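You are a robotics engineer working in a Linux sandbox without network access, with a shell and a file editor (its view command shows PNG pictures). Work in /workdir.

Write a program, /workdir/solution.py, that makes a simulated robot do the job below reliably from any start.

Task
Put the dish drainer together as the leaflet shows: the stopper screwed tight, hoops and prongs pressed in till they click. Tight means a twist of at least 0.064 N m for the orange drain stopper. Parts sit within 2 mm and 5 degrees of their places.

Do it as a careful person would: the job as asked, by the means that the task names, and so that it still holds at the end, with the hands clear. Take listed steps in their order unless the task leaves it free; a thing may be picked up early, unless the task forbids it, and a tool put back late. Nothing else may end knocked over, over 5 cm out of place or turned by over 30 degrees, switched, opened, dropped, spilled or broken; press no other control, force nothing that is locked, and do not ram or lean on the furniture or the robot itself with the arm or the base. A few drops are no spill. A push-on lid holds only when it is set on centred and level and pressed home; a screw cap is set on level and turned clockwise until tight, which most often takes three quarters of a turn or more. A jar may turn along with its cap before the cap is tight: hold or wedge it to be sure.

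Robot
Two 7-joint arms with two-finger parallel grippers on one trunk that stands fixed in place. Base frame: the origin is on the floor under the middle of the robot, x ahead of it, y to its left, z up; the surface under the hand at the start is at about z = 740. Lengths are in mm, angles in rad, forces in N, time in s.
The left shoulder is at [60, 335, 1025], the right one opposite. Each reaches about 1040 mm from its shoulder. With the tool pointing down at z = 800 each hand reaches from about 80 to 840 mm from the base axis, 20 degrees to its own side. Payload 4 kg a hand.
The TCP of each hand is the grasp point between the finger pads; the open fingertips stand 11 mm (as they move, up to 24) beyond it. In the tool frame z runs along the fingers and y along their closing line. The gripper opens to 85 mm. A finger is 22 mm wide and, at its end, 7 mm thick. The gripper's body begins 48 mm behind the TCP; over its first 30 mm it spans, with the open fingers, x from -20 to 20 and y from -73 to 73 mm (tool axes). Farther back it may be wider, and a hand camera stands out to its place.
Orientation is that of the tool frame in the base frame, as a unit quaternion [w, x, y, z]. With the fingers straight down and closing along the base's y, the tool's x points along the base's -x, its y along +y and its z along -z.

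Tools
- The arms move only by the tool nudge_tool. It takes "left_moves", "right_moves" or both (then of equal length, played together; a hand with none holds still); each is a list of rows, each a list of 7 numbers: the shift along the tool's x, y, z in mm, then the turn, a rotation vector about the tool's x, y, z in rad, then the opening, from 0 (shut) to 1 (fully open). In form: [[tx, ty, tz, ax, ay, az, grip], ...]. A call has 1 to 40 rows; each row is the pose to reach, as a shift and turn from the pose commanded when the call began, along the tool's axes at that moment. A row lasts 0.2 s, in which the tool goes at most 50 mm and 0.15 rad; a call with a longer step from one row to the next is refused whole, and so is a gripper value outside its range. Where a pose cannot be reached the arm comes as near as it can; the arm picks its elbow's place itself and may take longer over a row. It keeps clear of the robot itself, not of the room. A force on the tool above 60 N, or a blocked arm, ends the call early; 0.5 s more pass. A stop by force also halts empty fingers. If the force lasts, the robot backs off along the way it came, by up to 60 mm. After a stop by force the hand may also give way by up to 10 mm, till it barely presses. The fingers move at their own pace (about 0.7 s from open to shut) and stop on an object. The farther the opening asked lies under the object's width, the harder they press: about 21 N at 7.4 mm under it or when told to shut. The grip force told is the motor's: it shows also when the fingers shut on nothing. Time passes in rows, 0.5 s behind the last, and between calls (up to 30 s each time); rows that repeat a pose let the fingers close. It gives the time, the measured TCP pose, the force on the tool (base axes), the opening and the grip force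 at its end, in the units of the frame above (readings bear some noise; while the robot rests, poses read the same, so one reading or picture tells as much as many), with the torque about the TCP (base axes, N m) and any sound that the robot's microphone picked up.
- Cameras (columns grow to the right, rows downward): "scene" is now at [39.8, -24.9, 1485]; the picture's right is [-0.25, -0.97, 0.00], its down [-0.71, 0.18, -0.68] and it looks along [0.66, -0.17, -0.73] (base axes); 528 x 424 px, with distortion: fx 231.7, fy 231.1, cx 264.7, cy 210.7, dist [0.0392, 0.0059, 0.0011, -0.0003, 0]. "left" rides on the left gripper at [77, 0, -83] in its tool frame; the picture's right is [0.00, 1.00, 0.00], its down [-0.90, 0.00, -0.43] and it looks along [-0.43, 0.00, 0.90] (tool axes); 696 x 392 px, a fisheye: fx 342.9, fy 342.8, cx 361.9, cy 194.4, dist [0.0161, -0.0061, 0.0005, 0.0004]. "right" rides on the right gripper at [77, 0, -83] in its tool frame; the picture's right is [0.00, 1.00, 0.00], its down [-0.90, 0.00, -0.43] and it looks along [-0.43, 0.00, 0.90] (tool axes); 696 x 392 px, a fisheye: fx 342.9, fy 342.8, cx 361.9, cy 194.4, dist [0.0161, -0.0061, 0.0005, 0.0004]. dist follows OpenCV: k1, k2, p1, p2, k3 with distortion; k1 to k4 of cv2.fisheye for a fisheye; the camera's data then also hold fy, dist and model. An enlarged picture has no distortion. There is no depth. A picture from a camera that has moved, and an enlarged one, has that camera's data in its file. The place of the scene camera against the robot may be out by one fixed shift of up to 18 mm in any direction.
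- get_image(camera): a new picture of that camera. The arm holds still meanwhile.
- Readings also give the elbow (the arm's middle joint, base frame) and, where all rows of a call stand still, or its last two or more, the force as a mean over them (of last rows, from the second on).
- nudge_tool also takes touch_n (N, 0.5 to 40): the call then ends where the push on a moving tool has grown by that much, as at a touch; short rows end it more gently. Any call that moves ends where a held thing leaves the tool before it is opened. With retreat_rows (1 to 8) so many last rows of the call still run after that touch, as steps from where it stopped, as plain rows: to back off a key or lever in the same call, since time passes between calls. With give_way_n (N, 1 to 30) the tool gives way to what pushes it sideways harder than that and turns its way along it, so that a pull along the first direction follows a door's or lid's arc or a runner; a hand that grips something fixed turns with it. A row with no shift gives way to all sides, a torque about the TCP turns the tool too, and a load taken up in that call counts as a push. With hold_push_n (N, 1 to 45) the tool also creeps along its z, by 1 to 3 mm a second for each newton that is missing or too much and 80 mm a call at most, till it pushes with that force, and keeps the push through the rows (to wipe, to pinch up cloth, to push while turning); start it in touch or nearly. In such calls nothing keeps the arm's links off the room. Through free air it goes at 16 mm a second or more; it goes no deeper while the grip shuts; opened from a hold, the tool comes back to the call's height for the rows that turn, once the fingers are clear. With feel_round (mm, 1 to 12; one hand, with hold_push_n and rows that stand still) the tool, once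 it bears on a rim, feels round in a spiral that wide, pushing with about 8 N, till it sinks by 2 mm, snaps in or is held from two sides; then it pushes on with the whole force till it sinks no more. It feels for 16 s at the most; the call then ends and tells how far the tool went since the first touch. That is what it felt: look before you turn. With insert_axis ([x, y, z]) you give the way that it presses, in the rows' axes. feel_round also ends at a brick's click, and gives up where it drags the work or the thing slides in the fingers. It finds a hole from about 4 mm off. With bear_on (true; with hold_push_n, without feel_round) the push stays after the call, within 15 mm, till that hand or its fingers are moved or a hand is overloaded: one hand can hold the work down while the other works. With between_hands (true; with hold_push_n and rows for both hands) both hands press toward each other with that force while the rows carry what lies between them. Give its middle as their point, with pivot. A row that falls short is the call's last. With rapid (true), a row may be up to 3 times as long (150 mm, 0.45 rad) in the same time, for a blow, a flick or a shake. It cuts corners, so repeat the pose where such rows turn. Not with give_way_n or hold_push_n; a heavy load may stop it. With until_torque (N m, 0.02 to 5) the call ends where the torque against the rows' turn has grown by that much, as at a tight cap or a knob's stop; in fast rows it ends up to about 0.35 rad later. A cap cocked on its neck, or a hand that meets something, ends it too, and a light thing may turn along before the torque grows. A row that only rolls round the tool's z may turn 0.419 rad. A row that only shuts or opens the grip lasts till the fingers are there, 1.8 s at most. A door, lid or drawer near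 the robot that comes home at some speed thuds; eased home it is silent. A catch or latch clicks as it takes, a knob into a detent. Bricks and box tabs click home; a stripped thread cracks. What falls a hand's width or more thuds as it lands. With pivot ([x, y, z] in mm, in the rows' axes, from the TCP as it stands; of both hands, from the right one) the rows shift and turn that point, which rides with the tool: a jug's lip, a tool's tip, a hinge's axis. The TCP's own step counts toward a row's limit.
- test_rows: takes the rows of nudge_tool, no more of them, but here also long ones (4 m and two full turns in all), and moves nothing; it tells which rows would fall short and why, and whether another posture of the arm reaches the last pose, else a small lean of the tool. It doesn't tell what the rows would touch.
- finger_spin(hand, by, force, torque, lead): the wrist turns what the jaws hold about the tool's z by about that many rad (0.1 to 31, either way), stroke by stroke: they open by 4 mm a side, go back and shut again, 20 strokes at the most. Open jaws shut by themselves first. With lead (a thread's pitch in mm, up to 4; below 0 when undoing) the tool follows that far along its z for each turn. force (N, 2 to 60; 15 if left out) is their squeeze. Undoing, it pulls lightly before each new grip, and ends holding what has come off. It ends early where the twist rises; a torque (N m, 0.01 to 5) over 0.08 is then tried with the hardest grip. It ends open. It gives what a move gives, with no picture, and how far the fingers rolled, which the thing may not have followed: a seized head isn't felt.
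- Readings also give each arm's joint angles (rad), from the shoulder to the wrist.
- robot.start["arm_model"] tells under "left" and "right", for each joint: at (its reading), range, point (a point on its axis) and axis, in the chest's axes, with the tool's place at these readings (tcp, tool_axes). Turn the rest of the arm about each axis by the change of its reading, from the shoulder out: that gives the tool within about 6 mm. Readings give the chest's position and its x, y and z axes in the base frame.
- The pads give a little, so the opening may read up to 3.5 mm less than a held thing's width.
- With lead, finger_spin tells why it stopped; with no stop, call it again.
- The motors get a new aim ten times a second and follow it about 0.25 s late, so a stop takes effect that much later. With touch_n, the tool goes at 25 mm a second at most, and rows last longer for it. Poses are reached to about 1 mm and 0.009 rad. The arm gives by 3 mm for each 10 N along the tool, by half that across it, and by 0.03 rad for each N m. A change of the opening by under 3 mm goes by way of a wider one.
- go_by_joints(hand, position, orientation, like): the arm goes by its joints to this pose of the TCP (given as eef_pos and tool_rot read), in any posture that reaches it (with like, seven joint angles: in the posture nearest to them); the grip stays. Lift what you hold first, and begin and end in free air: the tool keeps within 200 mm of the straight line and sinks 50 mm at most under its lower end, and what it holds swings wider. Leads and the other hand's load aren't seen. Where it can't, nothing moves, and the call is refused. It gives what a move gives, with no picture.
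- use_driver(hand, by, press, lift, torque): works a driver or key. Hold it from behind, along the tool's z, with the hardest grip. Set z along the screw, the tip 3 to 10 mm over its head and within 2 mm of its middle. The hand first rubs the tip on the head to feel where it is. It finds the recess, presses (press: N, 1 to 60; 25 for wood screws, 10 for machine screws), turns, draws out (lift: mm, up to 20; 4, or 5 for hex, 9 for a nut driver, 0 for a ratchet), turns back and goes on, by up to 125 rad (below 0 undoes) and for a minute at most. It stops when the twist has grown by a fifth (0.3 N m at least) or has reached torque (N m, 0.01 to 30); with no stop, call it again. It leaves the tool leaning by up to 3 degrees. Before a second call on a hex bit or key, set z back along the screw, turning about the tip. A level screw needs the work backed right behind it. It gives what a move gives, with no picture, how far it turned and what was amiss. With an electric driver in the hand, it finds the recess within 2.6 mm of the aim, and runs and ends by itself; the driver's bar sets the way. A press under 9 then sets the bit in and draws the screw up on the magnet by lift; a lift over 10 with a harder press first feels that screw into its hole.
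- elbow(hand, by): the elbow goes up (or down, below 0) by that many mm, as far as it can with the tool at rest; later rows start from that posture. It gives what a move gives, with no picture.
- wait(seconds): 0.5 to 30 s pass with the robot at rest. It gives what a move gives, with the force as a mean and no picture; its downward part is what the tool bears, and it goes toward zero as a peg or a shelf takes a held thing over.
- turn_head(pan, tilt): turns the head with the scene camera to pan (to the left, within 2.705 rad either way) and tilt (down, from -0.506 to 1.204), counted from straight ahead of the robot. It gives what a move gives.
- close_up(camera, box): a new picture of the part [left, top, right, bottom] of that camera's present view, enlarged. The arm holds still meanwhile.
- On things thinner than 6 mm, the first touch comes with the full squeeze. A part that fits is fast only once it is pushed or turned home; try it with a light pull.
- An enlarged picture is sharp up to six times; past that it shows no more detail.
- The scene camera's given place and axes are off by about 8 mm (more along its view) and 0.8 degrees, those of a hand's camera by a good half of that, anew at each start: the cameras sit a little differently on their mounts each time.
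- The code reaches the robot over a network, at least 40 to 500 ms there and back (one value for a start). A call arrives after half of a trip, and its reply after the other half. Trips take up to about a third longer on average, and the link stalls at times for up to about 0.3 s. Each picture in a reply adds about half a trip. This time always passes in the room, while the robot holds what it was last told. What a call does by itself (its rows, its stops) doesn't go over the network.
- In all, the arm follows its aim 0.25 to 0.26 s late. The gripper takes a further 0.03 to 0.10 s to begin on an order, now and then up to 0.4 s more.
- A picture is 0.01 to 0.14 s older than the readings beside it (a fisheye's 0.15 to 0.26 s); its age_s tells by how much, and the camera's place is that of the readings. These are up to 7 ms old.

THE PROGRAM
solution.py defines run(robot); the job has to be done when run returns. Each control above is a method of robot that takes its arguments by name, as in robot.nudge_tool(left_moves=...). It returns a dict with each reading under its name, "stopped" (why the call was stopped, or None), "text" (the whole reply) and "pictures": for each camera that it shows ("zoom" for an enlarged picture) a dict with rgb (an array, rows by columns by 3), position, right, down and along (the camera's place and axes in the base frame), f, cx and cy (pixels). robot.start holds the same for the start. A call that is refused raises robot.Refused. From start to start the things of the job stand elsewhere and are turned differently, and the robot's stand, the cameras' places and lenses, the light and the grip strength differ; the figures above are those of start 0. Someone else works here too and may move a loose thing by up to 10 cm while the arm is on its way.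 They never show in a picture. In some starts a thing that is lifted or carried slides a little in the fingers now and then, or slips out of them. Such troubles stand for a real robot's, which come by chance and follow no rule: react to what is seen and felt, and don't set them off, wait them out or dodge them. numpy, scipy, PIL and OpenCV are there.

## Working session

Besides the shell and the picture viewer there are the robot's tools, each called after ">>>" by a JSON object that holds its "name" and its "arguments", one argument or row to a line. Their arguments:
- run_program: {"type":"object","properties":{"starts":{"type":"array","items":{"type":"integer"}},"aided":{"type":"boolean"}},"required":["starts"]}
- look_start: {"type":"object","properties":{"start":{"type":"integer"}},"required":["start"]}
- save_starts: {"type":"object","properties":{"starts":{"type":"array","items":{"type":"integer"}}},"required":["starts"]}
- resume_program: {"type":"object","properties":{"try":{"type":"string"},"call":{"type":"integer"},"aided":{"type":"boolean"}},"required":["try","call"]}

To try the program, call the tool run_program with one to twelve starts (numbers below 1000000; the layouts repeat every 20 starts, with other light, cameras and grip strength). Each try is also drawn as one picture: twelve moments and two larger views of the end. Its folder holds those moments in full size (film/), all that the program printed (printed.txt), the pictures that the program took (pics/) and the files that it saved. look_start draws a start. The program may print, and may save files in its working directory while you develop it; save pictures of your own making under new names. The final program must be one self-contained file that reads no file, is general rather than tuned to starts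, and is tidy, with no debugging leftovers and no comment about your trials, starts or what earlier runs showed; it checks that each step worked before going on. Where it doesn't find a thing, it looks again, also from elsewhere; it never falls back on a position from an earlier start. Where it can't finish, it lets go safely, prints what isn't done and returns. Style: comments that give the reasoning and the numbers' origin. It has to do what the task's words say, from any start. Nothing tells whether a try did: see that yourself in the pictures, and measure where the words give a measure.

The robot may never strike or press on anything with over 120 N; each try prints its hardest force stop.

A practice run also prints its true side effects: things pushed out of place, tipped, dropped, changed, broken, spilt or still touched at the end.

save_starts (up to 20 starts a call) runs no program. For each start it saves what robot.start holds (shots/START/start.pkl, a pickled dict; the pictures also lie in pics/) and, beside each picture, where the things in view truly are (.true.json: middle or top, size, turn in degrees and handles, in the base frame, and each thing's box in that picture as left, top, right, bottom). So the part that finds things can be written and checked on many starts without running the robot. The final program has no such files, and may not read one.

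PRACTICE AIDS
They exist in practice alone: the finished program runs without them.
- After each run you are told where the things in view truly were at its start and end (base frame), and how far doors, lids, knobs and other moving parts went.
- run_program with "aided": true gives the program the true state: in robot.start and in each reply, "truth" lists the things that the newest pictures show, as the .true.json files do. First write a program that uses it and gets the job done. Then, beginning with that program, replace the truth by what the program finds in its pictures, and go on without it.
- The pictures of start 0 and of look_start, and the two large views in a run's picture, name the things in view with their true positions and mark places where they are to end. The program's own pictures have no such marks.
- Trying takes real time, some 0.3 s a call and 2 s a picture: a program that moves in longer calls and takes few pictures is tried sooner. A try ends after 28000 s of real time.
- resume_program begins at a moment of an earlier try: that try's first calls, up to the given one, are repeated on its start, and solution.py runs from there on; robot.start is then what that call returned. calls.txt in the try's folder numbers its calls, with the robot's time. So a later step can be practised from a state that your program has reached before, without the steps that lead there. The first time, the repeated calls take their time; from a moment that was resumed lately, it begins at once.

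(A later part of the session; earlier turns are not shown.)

```bash
cd /workdir; ls; ls dev; wc -l dev/p*.py; cat dev/build.sh; echo; grep -c . /tmp/reg_new.txt; grep '\*\*' /tmp/reg_new.txt; ps aux | grep python | head
```

```text
dev
pics
runs
shots
solution.py
start0
truth.py
ba.pkl
ba.py
base0.py
build.sh
cal.pkl
cal3.pkl
collect.py
debug.py
drops.pkl
dropsim.py
held.py
lg.sh
lib.py
mode_drop.py
mode_survey.py
mont.py
off.py
old_collect_solution.py
p1_core.py
p2_vision.py
p3_find.py
p4_arm.py
p5_plan.py
p6_job.py
poses.pkl
rec.py
samples.pkl
sub.py
t1.py
t10.py
t11.py
t12.py
t2.py
t20.py
t21.py
t22.py
t23.py
t24.py
t25.py
t26.py
t27.py
t3.py
t30.py
t31.py
t32.py
t33.py
t34.py
t35.py
t36.py
t4.py
t40.py
t41.py
t42.py
t43.py
t44.py
t45.py
t46.py
t47.py
t5.py
t50.py
t51.py
t52.py
t53.py
t54.py
t55.py
t56.py
t57.py
t58.py
t59.py
t6.py
t60.py
t61.py
t62.py
t63.py
t64.py
t65.py
t7.py
t8.py
t9.py
v1.py
v2.py
   264 dev/p1_core.py
   379 dev/p2_vision.py
   245 dev/p3_find.py
   218 dev/p4_arm.py
   312 dev/p5_plan.py
   663 dev/p6_job.py
  2081 total
#!/bin/bash
# build.sh        -> the final program;  build.sh FILE.. -> with dev files appended
cd /workdir/dev; cat p[0-9]_*.py "$@" > ../solution.py; python3 -c "import ast;ast.parse(open('../solution.py').read())" && wc -l ../solution.py

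10
013_26:64 b2 | **divi 1/1 5.8mm 0d  34s
agent    14001  0.0  0.0   4320  2684 ?        S    04:32   0:00 grep python
```

```bash
cd /workdir; cat dev/p1_core.py
```

```text
"""Put the dish drainer together in the leaflet's order: stopper, four prongs, six hoops,
cutlery holder, divider.

The right hand does all the work; the left one is parked.  Every thing is a small solid model
that is fitted to the edges in the hand camera's pictures.  The camera is first calibrated on
the drainer base.  Each part is then looked at just before it is gripped, and again, together
with its socket, just before it goes in, so a thing that was moved or that slid in the fingers
is noticed.  Lengths are in mm, angles in rad, forces in N; a pose is a 4 x 4 matrix.
"""
import itertools
import math
from collections import namedtuple
from functools import lru_cache, partial

import cv2
import numpy as np
from scipy.ndimage import uniform_filter
from scipy.spatial import ConvexHull, cKDTree
from scipy.spatial.transform import Rotation

# ---------------------------------------------------------------------------- poses

X, Y, Z = np.eye(3)
DEG = math.pi / 180


def unit(v):
    v = np.asarray(v, float)
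    return v / np.maximum(np.linalg.norm(v, axis=-1, keepdims=True), 1e-9)


def pose(rotation=np.eye(3), position=(0, 0, 0)):
    T = np.eye(4)
    T[:3, :3], T[:3, 3] = rotation, position
    return T


def shift(*v):
    return pose(position=np.ravel(v))


def up(height):
    return shift(0, 0, height)


def turn(vector):
    return pose(cv2.Rodrigues(np.asarray(vector, float))[0])


def inv(T):
    return pose(T[:3, :3].T, -T[:3, :3].T @ T[:3, 3])


def apply(T, points):
    return np.asarray(points, float) @ T[:3, :3].T + T[:3, 3]


def rotvec(T):
    return Rotation.from_matrix(T[:3, :3]).as_rotvec()


def angle(a, b):
    return math.acos(np.clip(unit(a) @ unit(b), -1, 1))


def yaw_of(T):
    return math.atan2(T[1, 0], T[0, 0])


def nudged(T, step, centre=(0, 0, 0)):
    """T shifted by step[:3] and turned by step[3:6] about its own point `centre` (outer axes)."""
    c = apply(T, centre)
    return shift(c + step[:3]) @ turn(step[3:6]) @ shift(-c) @ T


def swing(a, b):
    """The least turn that takes direction a to direction b."""
    axis = np.cross(a, b)
    if np.linalg.norm(axis) < 1e-9:
        axis = np.cross(a, Y if abs(unit(a)[1]) < 0.9 else X)
    return turn(unit(axis) * angle(a, b))


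# ---------------------------------------------------------------------------- solid models
# Overall sizes and the details were measured on enlarged pictures of the parts.  A model is a
# union of convex pieces, each given by its corners; z = 0 is the foot of the upright part.

def block(x, y, z):
    return np.array(list(itertools.product(x, y, z)), float)


def circle(radius, z=0.0, n=20):
    a = np.arange(n) * 2 * math.pi / n
    return np.stack([radius * np.cos(a), radius * np.sin(a), np.full(n, float(z))], 1)


def lathe(*profile, at=(0, 0, 0)):
    """A round piece through the (height, radius) pairs."""
    return np.vstack([circle(r, z) for z, r in profile]) + at


def plate(half_thickness, *outline):
    """A flat piece in the x-z plane through the (height, half width) pairs."""
    return np.vstack([block((-w, w), (-half_thickness, half_thickness), (z,)) for z, w in outline])


def hoop_pieces():
    """8 mm wire in the x-z plane: legs 80 apart with collars and pegs, bends of radius 22."""
    pieces = []
    for side in (-1, 1):
        foot = (40 * side, 0, 0)
        pieces += [lathe((0, 2.7), (0.8, 3.5), (11, 3.5), at=foot),
                   lathe((11, 5.5), (14.6, 5.6), (16, 4.6), at=foot),
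                   lathe((16, 4.08), (58, 4.08), at=foot)]
        bend = [apply(shift(18 * side, 0, 58) @ turn(-Y * side * a) @ shift(22 * side, 0, 0),
                      circle(4.08)) for a in np.linspace(0, math.pi / 2, 5)]
        pieces += [np.vstack(pair) for pair in zip(bend, bend[1:])]
    bar = apply(shift(0, 0, 80) @ turn(Y * math.pi / 2), lathe((-18, 4.08), (18, 4.08)))
    return pieces + [bar]


def skin(pieces, spacing, out=0.0):
    """Points about `spacing` apart on the union of the pieces, or `out` mm outside it."""
    hulls = [ConvexHull(p) for p in pieces]
    points = []
    for hull in hulls:
        for corners, plane in zip(hull.points[hull.simplices], hull.equations):
            n = int(np.linalg.norm(corners - corners[[1, 2, 0]], axis=1).max() / spacing) + 1
            w = np.array([(i, j, n - i - j) for i in range(n + 1) for j in range(n + 1 - i)]) / n
            points.append(w @ corners + out * plane[:3])
    points = np.vstack(points)
    points = points[np.unique(np.floor(points / spacing), axis=0, return_index=True)[1]]
    for hull in hulls:
        height = (points @ hull.equations[:, :3].T + hull.equations[:, 3]).max(1)
        points = points[height > 0.7 * out - 0.3]
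    return points


class Model:
    """A rigid thing: its name, the colour class that shows it and its convex pieces."""

    def __init__(self, name, colour, pieces, spacing=3.0, round_=False):
        self.name, self.colour, self.pieces, self.round = name, colour, pieces, round_
        self.corners = np.vstack(pieces)
        self.centre = (self.corners.min(0) + self.corners.max(0)) / 2
        self.radius = np.linalg.norm(self.corners - self.centre, axis=1).max()
        self.skin = skin(pieces, spacing)
        # The turns about z that leave a part as it is.
        self.turns = [turn(Z * a) for a in np.arange(0, 360, 15 if round_ else 180) * DEG]

    def lowest(self, T):
        return apply(T, self.corners)[:, 2].min()

    def alike(self, T, near):
        """Of the poses that are the same as T, the one that is turned least from `near`."""
        M = inv(T) @ near
        a = math.atan2(M[1, 0] - M[0, 1], M[0, 0] + M[1, 1])
        return T @ turn(Z * (a if self.round else round(a / math.pi) * math.pi))

    def apart(self, A, B):
        """How far any point moves from pose A to pose B."""
        return np.linalg.norm(apply(self.alike(A, B) - B, self.corners), axis=1).max()


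Thing = namedtuple('Thing', 'model pose')


def middle_of(thing):
    return apply(thing.pose, thing.model.centre)


STOPPER = Model('stopper', 'orange', [
    lathe((0, 5), (1, 5.8), (12, 5.8)), lathe((12, 12), (13.5, 12)),
    lathe((13.5, 11.8), (14.5, 12.8), (27, 12.8), (28, 11.8))], 2.0, True)
PRONG = Model('prong', 'orange', [
    lathe((0, 5), (1, 6), (13, 6)), lathe((13, 8.55), (17, 8.6), (22, 7.2)),
    lathe((22, 7.2), (89, 6.1), (93.5, 4.8), (96, 2.6))], 3.0, True)
HOOP = Model('hoop', 'white', hoop_pieces())
HOLDER = Model('holder', 'white', [block((-24, 24), (-40, 40), (0, 72))], 4.0)
HOLDER.skin = HOLDER.skin[(HOLDER.skin[:, 2] < 71) | (abs(HOLDER.skin[:, :2]) > (21, 37)).any(1)]   # it is open
DIVIDER = Model('divider', 'orange', [
    plate(1.2, (0, 18.8), (4, 20.8), (66, 20.8), (70, 14)), plate(1.2, (70, 14), (88, 12))])

# The base, with x along its length and z = 0 on the table; the leaflet's "from above" has the
# hoops on the left, the prongs at the top (+y) and the holder's seat on the right (+x).
FLOOR = 5.0
HOOP_SOCKETS = [(-125.0 + 26 * i, y) for i in range(6) for y in (5.0, -75.0)]
PRONG_SOCKETS = [(x, 65.0) for x in (-111.0, -37.0, 37.0, 111.0)]
DRAIN = (43.0, -45.0)
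SEAT = (108.0, -35.0)
HOOP_TOP, PRONG_TOP, DRAIN_TOP, SEAT_TOP = 16.6, 18.6, 17.6, 18.0
# Each socket: its place, the height of its top, its outer radius and its bore's radius.
SOCKETS = ([(p, HOOP_TOP, 6.65, 3.72) for p in HOOP_SOCKETS]
           + [(p, PRONG_TOP, 9.67, 6.2) for p in PRONG_SOCKETS] + [(DRAIN, DRAIN_TOP, 11.85, 6.45)])
SEAT_INNER, SEAT_OUTER = (24.55, 40.6), (27.65, 43.65)


def walls(centre, inner, outer, top):
    """Four walls round a rectangle."""
    (a, b), (c, d) = inner, outer
    sides = [block((s * a, s * c), (-d, d), (0, top)) for s in (-1, 1)]
    sides += [block((-c, c), (s * b, s * d), (0, top)) for s in (-1, 1)]
    return [side + (*centre, 0) for side in sides]


BASE = Model('base', 'teal', [block((-150, 150), (-100, 100), (0, FLOOR))]
             + walls((0, 0), (146, 96), (150, 100), 22) + walls(SEAT, SEAT_INNER, SEAT_OUTER, SEAT_TOP)
             + [lathe((FLOOR, r), (top, r), at=(*p, 0)) for p, top, r, _ in SOCKETS], 4.0)

# What else stands on the table.  The boards are 9 thick and carry the parts in black stands.
BOARD = 9.0
HOOP_STANDS = [(-105.0 + 42 * i, 36.0) for i in range(6)]
LEG_STANDS = [(x, y + leg) for x, y in HOOP_STANDS for leg in (-40, 40)]
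PRONG_STANDS = [(-90.0 + 60 * i, -60.0) for i in range(4)]
# black, bare: points that are on a stand, and beside one.  places: where parts stand on it.
Board = namedtuple('Board', 'model black bare places')
BOARDS = [
    Board(Model('hoop board', None, [block((-130, 130), (-95, 95), (0, BOARD))]
                + [lathe((BOARD, 7), (21, 7), at=(*p, 0)) for p in LEG_STANDS]
                + [lathe((BOARD, 10), (21, 10), at=(*p, 0)) for p in PRONG_STANDS], 5.0),
          LEG_STANDS + PRONG_STANDS,
          [(x + 21, y) for x, y in LEG_STANDS] + [(x + 30, y - dy) for x, y in PRONG_STANDS for dy in (0, 22)],
          [Thing(HOOP, shift(*p, BOARD) @ turn(Z * math.pi / 2)) for p in HOOP_STANDS]
          + [Thing(PRONG, shift(*p, BOARD)) for p in PRONG_STANDS]),
    Board(Model('fittings board', None, [block((-80, 80), (-95, 95), (0, BOARD)),
                                         block((-61, -9), (-66, -54), (BOARD, 29)),
                                         lathe((BOARD, 11), (18, 11), at=(35, -60, 0))], 5.0),
          [(-55, -60), (-15, -60), (35, -68), (35, -52), (35, -60), (-35, -60)],
          [(8, -60), (-75, -60), (60, -60), (-35, -80), (-35, -40), (35, -85), (35, -35), (-105, -60)],
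          [Thing(DIVIDER, shift(-35, -60, BOARD))])]


# ---------------------------------------------------------------------------- the gripper

FULL_OPENING = 85.0


def fingertip(gap):
    """How far the fingertips stand beyond the TCP: 11 when open, 24 when shut."""
    return 24.0 - 13.0 * (min(max(gap, 0.0), FULL_OPENING) / FULL_OPENING) ** 2.5


def finger_boxes(gap):
    """The pads, their backs and the knuckles, as (x, y, z) ranges in the tool frame."""
    g, tip = gap / 2, fingertip(gap)
    one = [((-11, 11), (g, g + 7), (tip - 38, tip)),
           ((-8, 8), (g + 7, g + 14), (tip - 45, tip - 6.5)),
           ((-19, 19), (g, g + 34), (tip - 60, tip - 39))]
    return [box for x, y, z in one for box in ((x, y, z), (x, (-y[1], -y[0]), z))]


def hand_boxes(gap):
    """The whole hand as boxes, measured on side views of it."""
    w = 58 + 0.22 * gap
    return np.array(finger_boxes(gap) + [
        ((-20, 20), (-w, w), (-100, -48)),           # palm and linkage
        ((-39, 39), (-39, 39), (-150, -97)),         # motor housing
        ((-48, 48), (-55, 55), (-360, -150)),        # wrist
        ((38, 100), (-14, 14), (-126, -84)),         # camera on its stalk
        ((-56, -30), (-25, 25), (-123, -84)),        # box opposite the camera
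        ((30, 81), (-48, 48), (-172, -135))], float)  # the wrist's sensor head


HAND_CORNERS = np.vstack([block(*box) for gap in (0, FULL_OPENING) for box in hand_boxes(gap)])
```

```bash
cd /workdir; cat dev/p2_vision.py
```

```text
# ---------------------------------------------------------------------------- pictures

# The hand camera in the tool frame, from the task's data: 25.5 degrees toward the fingers.
MOUNT = shift(77, 0, -83) @ turn(-Y * math.atan2(0.43, 0.90)) @ turn(Z * math.pi / 2)
WOOD = np.array([1.0, 0.76, 0.53])      # the table's colour, to which each picture is balanced


class Shot:
    """One picture of the hand camera, with the camera's data and the fingers' gap."""

    def __init__(self, picture, gap, lens=np.eye(4), tint=1.0):
        self.rgb = np.asarray(picture['rgb'])
        self.height, self.width = self.rgb.shape[:2]
        axes = np.stack([picture['right'], picture['down'], picture['along']], 1)
        self.given = pose(Rotation.from_matrix(axes).as_matrix(), picture['position'])
        self.tool, self.gap = self.given @ inv(MOUNT), gap
        self.f = np.array([picture['f'], picture.get('fy', picture['f'])], float)
        self.fisheye = picture['dist'] if picture.get('model') == 'fisheye' else None
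        # A fisheye picture's centre is counted from the first pixel's corner, not its middle.
        self.middle = np.array([picture['cx'], picture['cy']]) - 0.5 * (self.fisheye is not None)
        self.corrected(lens, tint)

    def corrected(self, lens, tint):
        """lens: the camera's true pose in its given frame.  tint: gains for red, green and blue."""
        self.frame, self.tint, self.maps = self.given @ lens, tint, {}
        return self

    def pixels(self, c):
        """Pixels of points given in the camera's frame."""
        q = c[..., :2] / np.maximum(c[..., 2:], 1e-3)
        if self.fisheye is not None:
            r = np.linalg.norm(q, axis=-1, keepdims=True) + 1e-9
            t = np.arctan(r)
            q = q / r * t * np.polyval([*self.fisheye[::-1], 1], t * t)
        return q * self.f + self.middle

    def project(self, points):
        return self.pixels(apply(inv(self.frame), points))

    def within(self, uv, margin=0.0):
        lit = np.linalg.norm(uv - self.middle, axis=-1) < 1.12 * self.f[0] - margin    # the lens shows 65 degrees
        return lit & ((uv >= margin) & (uv <= np.array([self.width, self.height]) - 1 - margin)).all(-1)

    def pick(self, image, uv):
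        """The nearest pixels of an image that has this picture's size."""
        u = np.clip(uv[..., 0] + 0.5, 0, self.width - 1).astype(int)
        v = np.clip(uv[..., 1] + 0.5, 0, self.height - 1).astype(int)
        return image[v, u]

    def paint(self, depth, pieces):
        """Draw convex pieces (base frame) into a depth picture."""
        to_camera = inv(self.frame)
        for c in sorted((apply(to_camera, p) for p in pieces), key=lambda c: -c[:, 2].mean()):
            if c[:, 2].min() > 10:
                outline = cv2.convexHull(np.clip(self.pixels(c), -9999, 9999).round().astype(np.int32))
                cv2.fillConvexPoly(depth, outline, float(c[:, 2].mean()))
        return depth

    def cover(self, things=()):
        """Depth picture of what may hide other things: the fingers and the given (model, pose)s."""
        if 'fingers' not in self.maps:
            depth = np.full((self.height, self.width), 1e6, np.float32)
            self.paint(depth, [apply(self.tool, block(*box)) for box in hand_boxes(self.gap)[:7]])
            self.maps['fingers'] = cv2.erode(depth, np.ones((9, 9), np.uint8))
        pieces = [apply(T, p) for model, T in things for p in model.pieces]
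        if not pieces:
            return self.maps['fingers']
        others = self.paint(np.full_like(self.maps['fingers'], 1e6), pieces)
        return np.minimum(self.maps['fingers'], cv2.erode(others, np.ones((5, 5), np.uint8)))

    @lru_cache(maxsize=8)
    def smooth(self):
        return cv2.GaussianBlur(self.rgb.astype(np.float32), (0, 0), 0.8)

    def colour(self, name):
        """How much each pixel looks like the colour class, from 0 to 255."""
        if name not in self.maps:
            self.maps[name] = (255 * colour_class(self.smooth() * self.tint, name)).astype(np.uint8)
        return self.maps[name]

    def plan_view(self, image, corner, size, z, step, things=()):
        """An image of this picture's size seen from above on the level z; also where it is valid."""
        xs, ys = (corner[k] + step * np.arange(int(size[k] / step)) for k in (0, 1))
        c = apply(inv(self.frame), np.stack(np.broadcast_arrays(xs[:, None], ys[None], z), -1))
        uv = self.pixels(c)
        valid = (c[..., 2] > 30) & self.within(uv) & (self.pick(self.cover(things), uv) > 1e5)
        return self.pick(image, uv), valid


def ramp(x, low, high):
    return np.clip((x - low) / (high - low), 0, 1)


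def colour_class(rgb, name):
    """Green and blue over red tell the things apart at any brightness.  They are about 0.5 and
    0.2 on the orange parts, 0.94 and 0.87 on the white ones, and both over 1.1 on the base."""
    r, g, b = np.moveaxis(rgb + 4.0, -1, 0)
    if name == 'teal':      # blue over green: the cloth has less, the tub more
        return ramp(g / r, 1.05, 1.2) * ramp(b / g, 0.68, 0.78) * ramp(b / g, 1.25, 1.15)
    if name == 'orange':
        return ramp(g / r, 0.69, 0.61) * ramp(r - b, 12, 28)
    if name == 'wood':
        return ramp(g / r, 0.6, 0.66) * ramp(b / r, 0.78, 0.7) * ramp(g, 40, 60)
    if name == 'black':
        return ramp(np.maximum(r, g), 100, 70) * ramp(g / r, 1.25, 1.1)
    return ramp(b / r, 0.62, 0.74) * ramp(g / r, 1.12, 1.05) * ramp(g, 40, 70)


def tint_of(shots, table):
    """The gains that give the middle of the table its usual colour in this light."""
    views = [s.plan_view(s.smooth(), (300, -600), (400, 800), table, 5.0) for s in shots]
    rgb = np.vstack([image[valid] for image, valid in views])
    rgb = rgb[colour_class(rgb, 'wood') > 0.1] + 4.0
    return WOOD / np.median(rgb / rgb[:, :1], 0) if len(rgb) > 100 else 1.0


# ---------------------------------------------------------------------------- edge fitting
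# An edge list holds points in the model's frame, the edge's normal in the picture, and a cue:
# OUTLINE (the model's colour ends along the normal) or RISE (it gets brighter along the normal).

OUTLINE, RISE = 0, 1


def outline_edges(model, shot, M):
    """Points on the model's silhouette; M is its pose in the camera's frame."""
    hulls, found = [], []
    for piece in model.pieces:
        c = apply(M, piece)
        if c[:, 2].min() < 10:
            continue
        q = c[:, :2] / c[:, 2:]
        order = cv2.convexHull(q.astype(np.float32), returnPoints=False)[:, 0]
        a, b = q[order], q[np.roll(order, -1)]
        normal = unit((b - a) @ [[0, -1], [1, 0]])
        normal *= np.sign(((a - a.mean(0)) * normal).sum())
        hulls.append((normal, (normal * a).sum(1)))
        # Spread the points evenly round the outline, about 7 pixels apart.
        ends = np.r_[0, np.cumsum(np.linalg.norm(b - a, axis=1))]
        s = np.linspace(0, ends[-1], int(np.clip(ends[-1] * shot.f[0] / 7, 6, 240)), endpoint=False)
        s += ends[-1] / len(s) / 2
        k = np.clip(np.searchsorted(ends, s) - 1, 0, len(a) - 1)
        t = ((s - ends[k]) / np.maximum(np.diff(ends)[k], 1e-12))[:, None]
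        p0, p1 = piece[order][k], piece[np.roll(order, -1)][k]
        found.append((p0 + t * (p1 - p0), p1 - p0, normal[k]))
    if not found:
        return np.zeros((0, 3)), np.zeros((0, 2)), np.zeros(0, int)
    points, tangents, outward = (np.vstack(part) for part in zip(*found))
    c = apply(M, points)
    beyond = c[:, :2] / c[:, 2:] + outward * 1.5 / shot.f[0]
    free = np.all([(beyond @ n.T - d).max(1) > 0 for n, d in hulls], 0)
    normals = picture_normals(shot, M, points, tangents)
    normals *= np.sign((normals * outward).sum(1))[:, None]
    return points[free], normals[free], np.full(free.sum(), OUTLINE)


def picture_normals(shot, M, points, tangents):
    along = shot.pixels(apply(M, points + 0.1 * unit(tangents))) - shot.pixels(apply(M, points))
    return unit(along @ [[0, -1], [1, 0]])


def rising_edges(shot, M, points, tangents, brighter):
    """Edges across which the picture gets brighter in the given direction of the model."""
    normals = picture_normals(shot, M, points, tangents)
    away = shot.pixels(apply(M, points + 0.1 * brighter)) - shot.pixels(apply(M, points))
    return points, normals * np.sign((normals * away).sum(1))[:, None], np.full(len(points), RISE)


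def rectangle(centre, half, z, spacing):
    """Points along a level rectangle, with the outward direction at each."""
    rows = []
    for k, side in itertools.product((0, 1), (-1, 1)):
        for t in np.arange(-half[1 - k] + 3, half[1 - k] - 2.9, spacing):
            p, n = np.zeros(3), np.zeros(3)
            p[k], p[1 - k], n[k] = side * half[k], t, side
            rows.append(np.r_[p + (*centre, z), n])
    return np.array(rows)


def base_walls():
    """Rows of (point, the way its wall faces, upper or lower) for the base's sharp edges.

    Bores and the seat have a lead-in of 1.5 to 2 mm; the outer edges are rounded by 1 mm."""
    rows = []
    for place, top, outer, bore in SOCKETS:
        out = circle(1.0, n=28)
        rows += [np.c_[out * bore + (*place, top - 1.5), -out, np.ones(28)],
                 np.c_[out * (outer - 0.3) + (*place, top - 1), out, np.ones(28)],
                 np.c_[out * outer + (*place, FLOOR), out, -np.ones(28)]]
    for half, facing, z, up in ((SEAT_INNER, -1, SEAT_TOP - 1.9, 1), (SEAT_INNER, -1, FLOOR, -1),
                                (SEAT_OUTER, 1, SEAT_TOP - 0.8, 1), (SEAT_OUTER, 1, FLOOR, -1)):
        r = rectangle(SEAT, half, z, 3.0)
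        rows.append(np.c_[r[:, :3], facing * r[:, 3:], np.full(len(r), up)])
    return np.vstack(rows)


BASE_WALLS = base_walls()
# Rows of (point, the way to the middle of the rim) for both edges of the holder's rim.
HOLDER_RIM = np.vstack([rectangle((0, 0), (21.5, 37.5), 71.8, 4.0),
                        rectangle((0, 0), (24.0, 40.0), 71.8, 4.0) * (1, 1, 1, -1, -1, -1)])
BASE_OUTLINE = Model('base', 'teal', [np.vstack([
    lathe((1, 11), (9, 16), (21.7, 17.7), at=(x, y, 0)) for x in (-132, 132) for y in (-82, 82)])], 30.0)


def edges_of(model, shot, M):
    """Lit from above, walls are darker than the level surfaces that they meet."""
    eye = inv(M)[:3, 3]
    if model is BASE:
        sight = unit(eye - BASE_WALLS[:, :3])       # from low down, the rim hides the sockets
        rows = BASE_WALLS[((sight * BASE_WALLS[:, 3:6]).sum(1) > 0.1) & (sight[:, 2] > 0.3)]
        return rising_edges(shot, M, rows[:, :3], np.cross(Z, rows[:, 3:6]), rows[:, 6:] * Z)
    edges = outline_edges(model, shot, M)
    if model is HOLDER and unit(eye - 72 * Z)[2] > 0.3:     # its walls take on the table's colour
        rim = rising_edges(shot, M, HOLDER_RIM[:, :3], np.cross(Z, HOLDER_RIM[:, 3:]), HOLDER_RIM[:, 3:])
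        edges = tuple(np.concatenate(pair) for pair in zip(edges, rim))
    return edges


def seek_edges(model, shot, M, reach, cover):
    """Search up to `reach` mm across each of the model's edges for that edge in the picture.

    Returns the points, their normals and cues, the pixels found, mm per pixel, and which were found."""
    points, normals, cue = edges_of(model, shot, M)
    c = apply(M, points)
    uv = shot.pixels(c)
    keep = (c[:, 2] > 20) & shot.within(uv, 4) & (shot.pick(cover, uv) > c[:, 2] + 3)
    if model.colour != 'teal':      # a foot in a black stand shows no edge
        keep &= shot.pick(shot.colour('black'), uv - 2 * normals) < 128
    points, normals, cue, uv = points[keep], normals[keep], cue[keep], uv[keep]
    scale = c[keep, 2] / shot.f[0]
    if not len(points):
        return points, normals, cue, uv, scale, np.zeros(0, bool)
    half = int(np.clip(reach / np.median(scale), 2, 60))
    steps = np.arange(-half - 4, half + 5)
    line = uv[:, None] + steps[None, :, None] * normals[:, None]
    along = (normals @ [[0, -1], [1, 0]])[:, None]

    def sample(image):
        return sum(cv2.remap(image, (line + k * along).astype(np.float32), None, cv2.INTER_LINEAR,
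                             borderMode=cv2.BORDER_REPLICATE) / 3 for k in (-1.5, 0, 1.5))

    rgb = sample(shot.smooth())
    change = (rgb[:, 2:] - rgb[:, :-2])[:, 2:-2]
    level = rgb.mean(2)[:, 3:-3] + 40
    strength = np.where((cue == RISE)[:, None], change.sum(2) / math.sqrt(3),
                        np.linalg.norm(change, axis=2)) / level
    mine = sample(shot.colour(model.colour)) / 255
    least = 0.25 if model.colour == 'white' else 0.03      # white in the shade looks like wood
    trust = np.where((cue == RISE)[:, None], 1.0, np.clip(mine[:, :-6] - 0.8 * mine[:, 6:], least, 1))
    inner = strength[:, 1:-1]
    peak = (inner >= strength[:, :-2]) & (inner >= strength[:, 2:])
    nearness = np.exp(-0.7 * (steps[4:-4] / half) ** 2)
    score = np.sqrt(np.maximum(inner, 0)) * peak * trust[:, 1:-1] * nearness
    best, rows = score.argmax(1), np.arange(len(points))
    left, mid, right = (strength[rows, best + k] for k in range(3))
    offset = best - half + np.clip(0.5 * (left - right) / np.minimum(left - 2 * mid + right, -1e-6), -1, 1)
    found = (mid > 0.04) & (score[rows, best] > 0.03)
    return points, normals, cue, uv + offset[:, None] * normals, scale, found


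def edges_in_view(model, T, shots, others):
    """How many of the model's edge points the shots should show, if it is at T."""
    return sum(len(seek_edges(model, s, inv(s.frame) @ T, 1.0, s.cover(others))[0]) for s in shots)


def fit_edges(model, shots, places, sigma, reaches, covers):
    """Least squares on the edges, searching ever closer.

    places(x) gives the model's pose in each camera for the parameters x, which start at 0 and
    are expected within sigma.  Returns x, and for each edge point in view: whether it agrees,
    its normal in the picture and its shot's number."""
    # One more parameter lets the outline grow by 0.3 mm or so; else blur would pass for nearness.
    sigma = np.r_[sigma, 0.3]
    x = np.zeros(len(sigma))
    for reach in reaches:
        seen = [seek_edges(model, shot, M, reach, cover) for shot, M, cover in zip(shots, places(x), covers)]
        _, normals, cue, target, scale, found = (np.concatenate(column) for column in zip(*seen))

        def misses(x):
            uv = np.vstack([shot.pixels(apply(M, s[0])) for shot, M, s in zip(shots, places(x), seen)])
            return ((uv - target) * normals).sum(1) * scale + x[-1] * (cue == OUTLINE)

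        r = misses(x)
        slope = np.stack([(misses(x + d) - r) / 1e-3 for d in np.diag(sigma * 1e-3)], 1)
        step = np.zeros(len(x))
        for width in (0.6, 0.4, 0.25, 0.2, 0.2):
            spread = np.maximum(width * reach, 0.6 * scale)
            # Neighbouring points share their errors: eight of them count as one measurement.
            w = found / (1 + ((r + slope @ step) / spread) ** 2) ** 2 / spread ** 2 / 8
            step = -np.linalg.solve((slope.T * w) @ slope + np.eye(len(x)), (slope.T * w) @ r + x / sigma)
        x = x + step * sigma
        x[-1] = np.clip(x[-1], -0.5, 0.5)
    allowed = 0.9 if model is STOPPER else 0.45     # its knurl has grooves 1.2 deep
    agree = found & (np.abs(misses(x)) < np.maximum(allowed, 1.1 * scale))
    return x, agree, normals, np.repeat(np.arange(len(shots)), [len(s[0]) for s in seen])


def share_of(agree):
    """The share of the edge points that agree; a handful of them proves nothing."""
    return agree.sum() / max(len(agree), 25)


def refine(model, T, shots, sigma, reaches, others=(), axes=np.eye(4), centre=None):
    """Fit a pose near T.  sigma: three shifts and three turns, along the axes of `axes`.

    Returns the pose and the share of the edges in view that agree with it."""
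    centre = model.centre if centre is None else centre

    def placed(x):
        return axes @ nudged(inv(axes) @ T, x, centre)

    views = [inv(s.frame) for s in shots]

    def places(x):
        P = placed(x)
        return [V @ P for V in views]

    x, agree, _, _ = fit_edges(model, shots, places, sigma, reaches, [s.cover(others) for s in shots])
    return placed(x), share_of(agree)


# ---------------------------------------------------------------------------- finding the base

def consensus(shots, colour, corner, size, z, step, least=2):
    """The share of the shots that show the colour at each place of the level z."""
    views = [s.plan_view(s.colour(colour), corner, size, z, step) for s in shots]
    return sum(v / 255 * valid for v, valid in views) / np.maximum(sum(valid for _, valid in views), least)


def base_candidates(shots, table):
    """Places of teal patches that could be the base, the likeliest first."""
    corner, step = np.array([100.0, -900.0]), 4.0
    teal = consensus(shots, 'teal', corner, (900, 1500), table + 15, step, 1)
    mask = cv2.morphologyEx((teal > 0.55).astype(np.uint8), cv2.MORPH_CLOSE, np.ones((3, 3)))
    ranked = []
    for patch in cv2.findContours(mask, cv2.RETR_EXTERNAL, cv2.CHAIN_APPROX_SIMPLE)[0]:
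        box = corner + step * cv2.boxPoints(cv2.minAreaRect(patch))[:, ::-1]
        short, long = sorted((box[1] - box[0], box[2] - box[1]), key=np.linalg.norm)
        miss = abs(np.linalg.norm(long) - 305) + abs(np.linalg.norm(short) - 205)
        if miss < 260:
            ranked.append((miss, shift(*box.mean(0), table) @ turn(Z * math.atan2(long[1], long[0]))))
    return [T for _, T in sorted(ranked, key=lambda c: c[0])]


FLAT = 1e-4         # the sigma of a turn or shift that is ruled out
BASE_SEEN = 0.45    # a share of agreeing edges; the base turned end for end gets up to 0.3


def fit_base(T, shots, carried, fitted):
    """From a rough pose: the outline first, then the sockets, which tell its two ends apart."""
    T, _ = refine(BASE_OUTLINE, T, shots, (20, 20, 1, FLAT, FLAT, 0.2), (20, 10, 5, 3), carried)
    return max((refine(BASE, B, shots, (5, 5, 2, FLAT, FLAT, 0.03), (5, 3, 2, 1, 1),
                       carried + [Thing(model, B @ place) for model, place in fitted])
                for B in (T, T @ turn(Z * math.pi))), key=lambda fit: fit[1])


def calibrate(T, shots):
    """The camera's true place on its mount, and the base's pose, from views all round it.

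    The task gives the mount's error as some 5 mm and half a degree.  Also returns, for each
    view, the share of the base's edges that agree."""
    covers = [s.cover() for s in shots]

    def fit(model, lens, T, spread, reaches):
        def both(x):
            return nudged(lens, x), nudged(T, np.r_[x[6:9], 0, 0, x[9]])

        def places(x):
            L, B = both(x)
            return [inv(s.given @ L) @ B for s in shots]

        sigma = (4, 4, 6, 0.01, 0.01, 0.01, spread, spread, 2, spread / 150)
        x, agree, _, view = fit_edges(model, shots, places, sigma, reaches, covers)
        return (*both(x), np.array([share_of(agree[view == k]) for k in range(len(shots))]))

    lens, T, _ = fit(BASE_OUTLINE, np.eye(4), T, 20, (25, 15, 8, 4, 2))
    return max((fit(BASE, lens, T @ turn(Z * a), 4, (3, 2, 1.2, 0.8, 0.8)) for a in (0, math.pi)),
               key=lambda result: result[2].mean())
```

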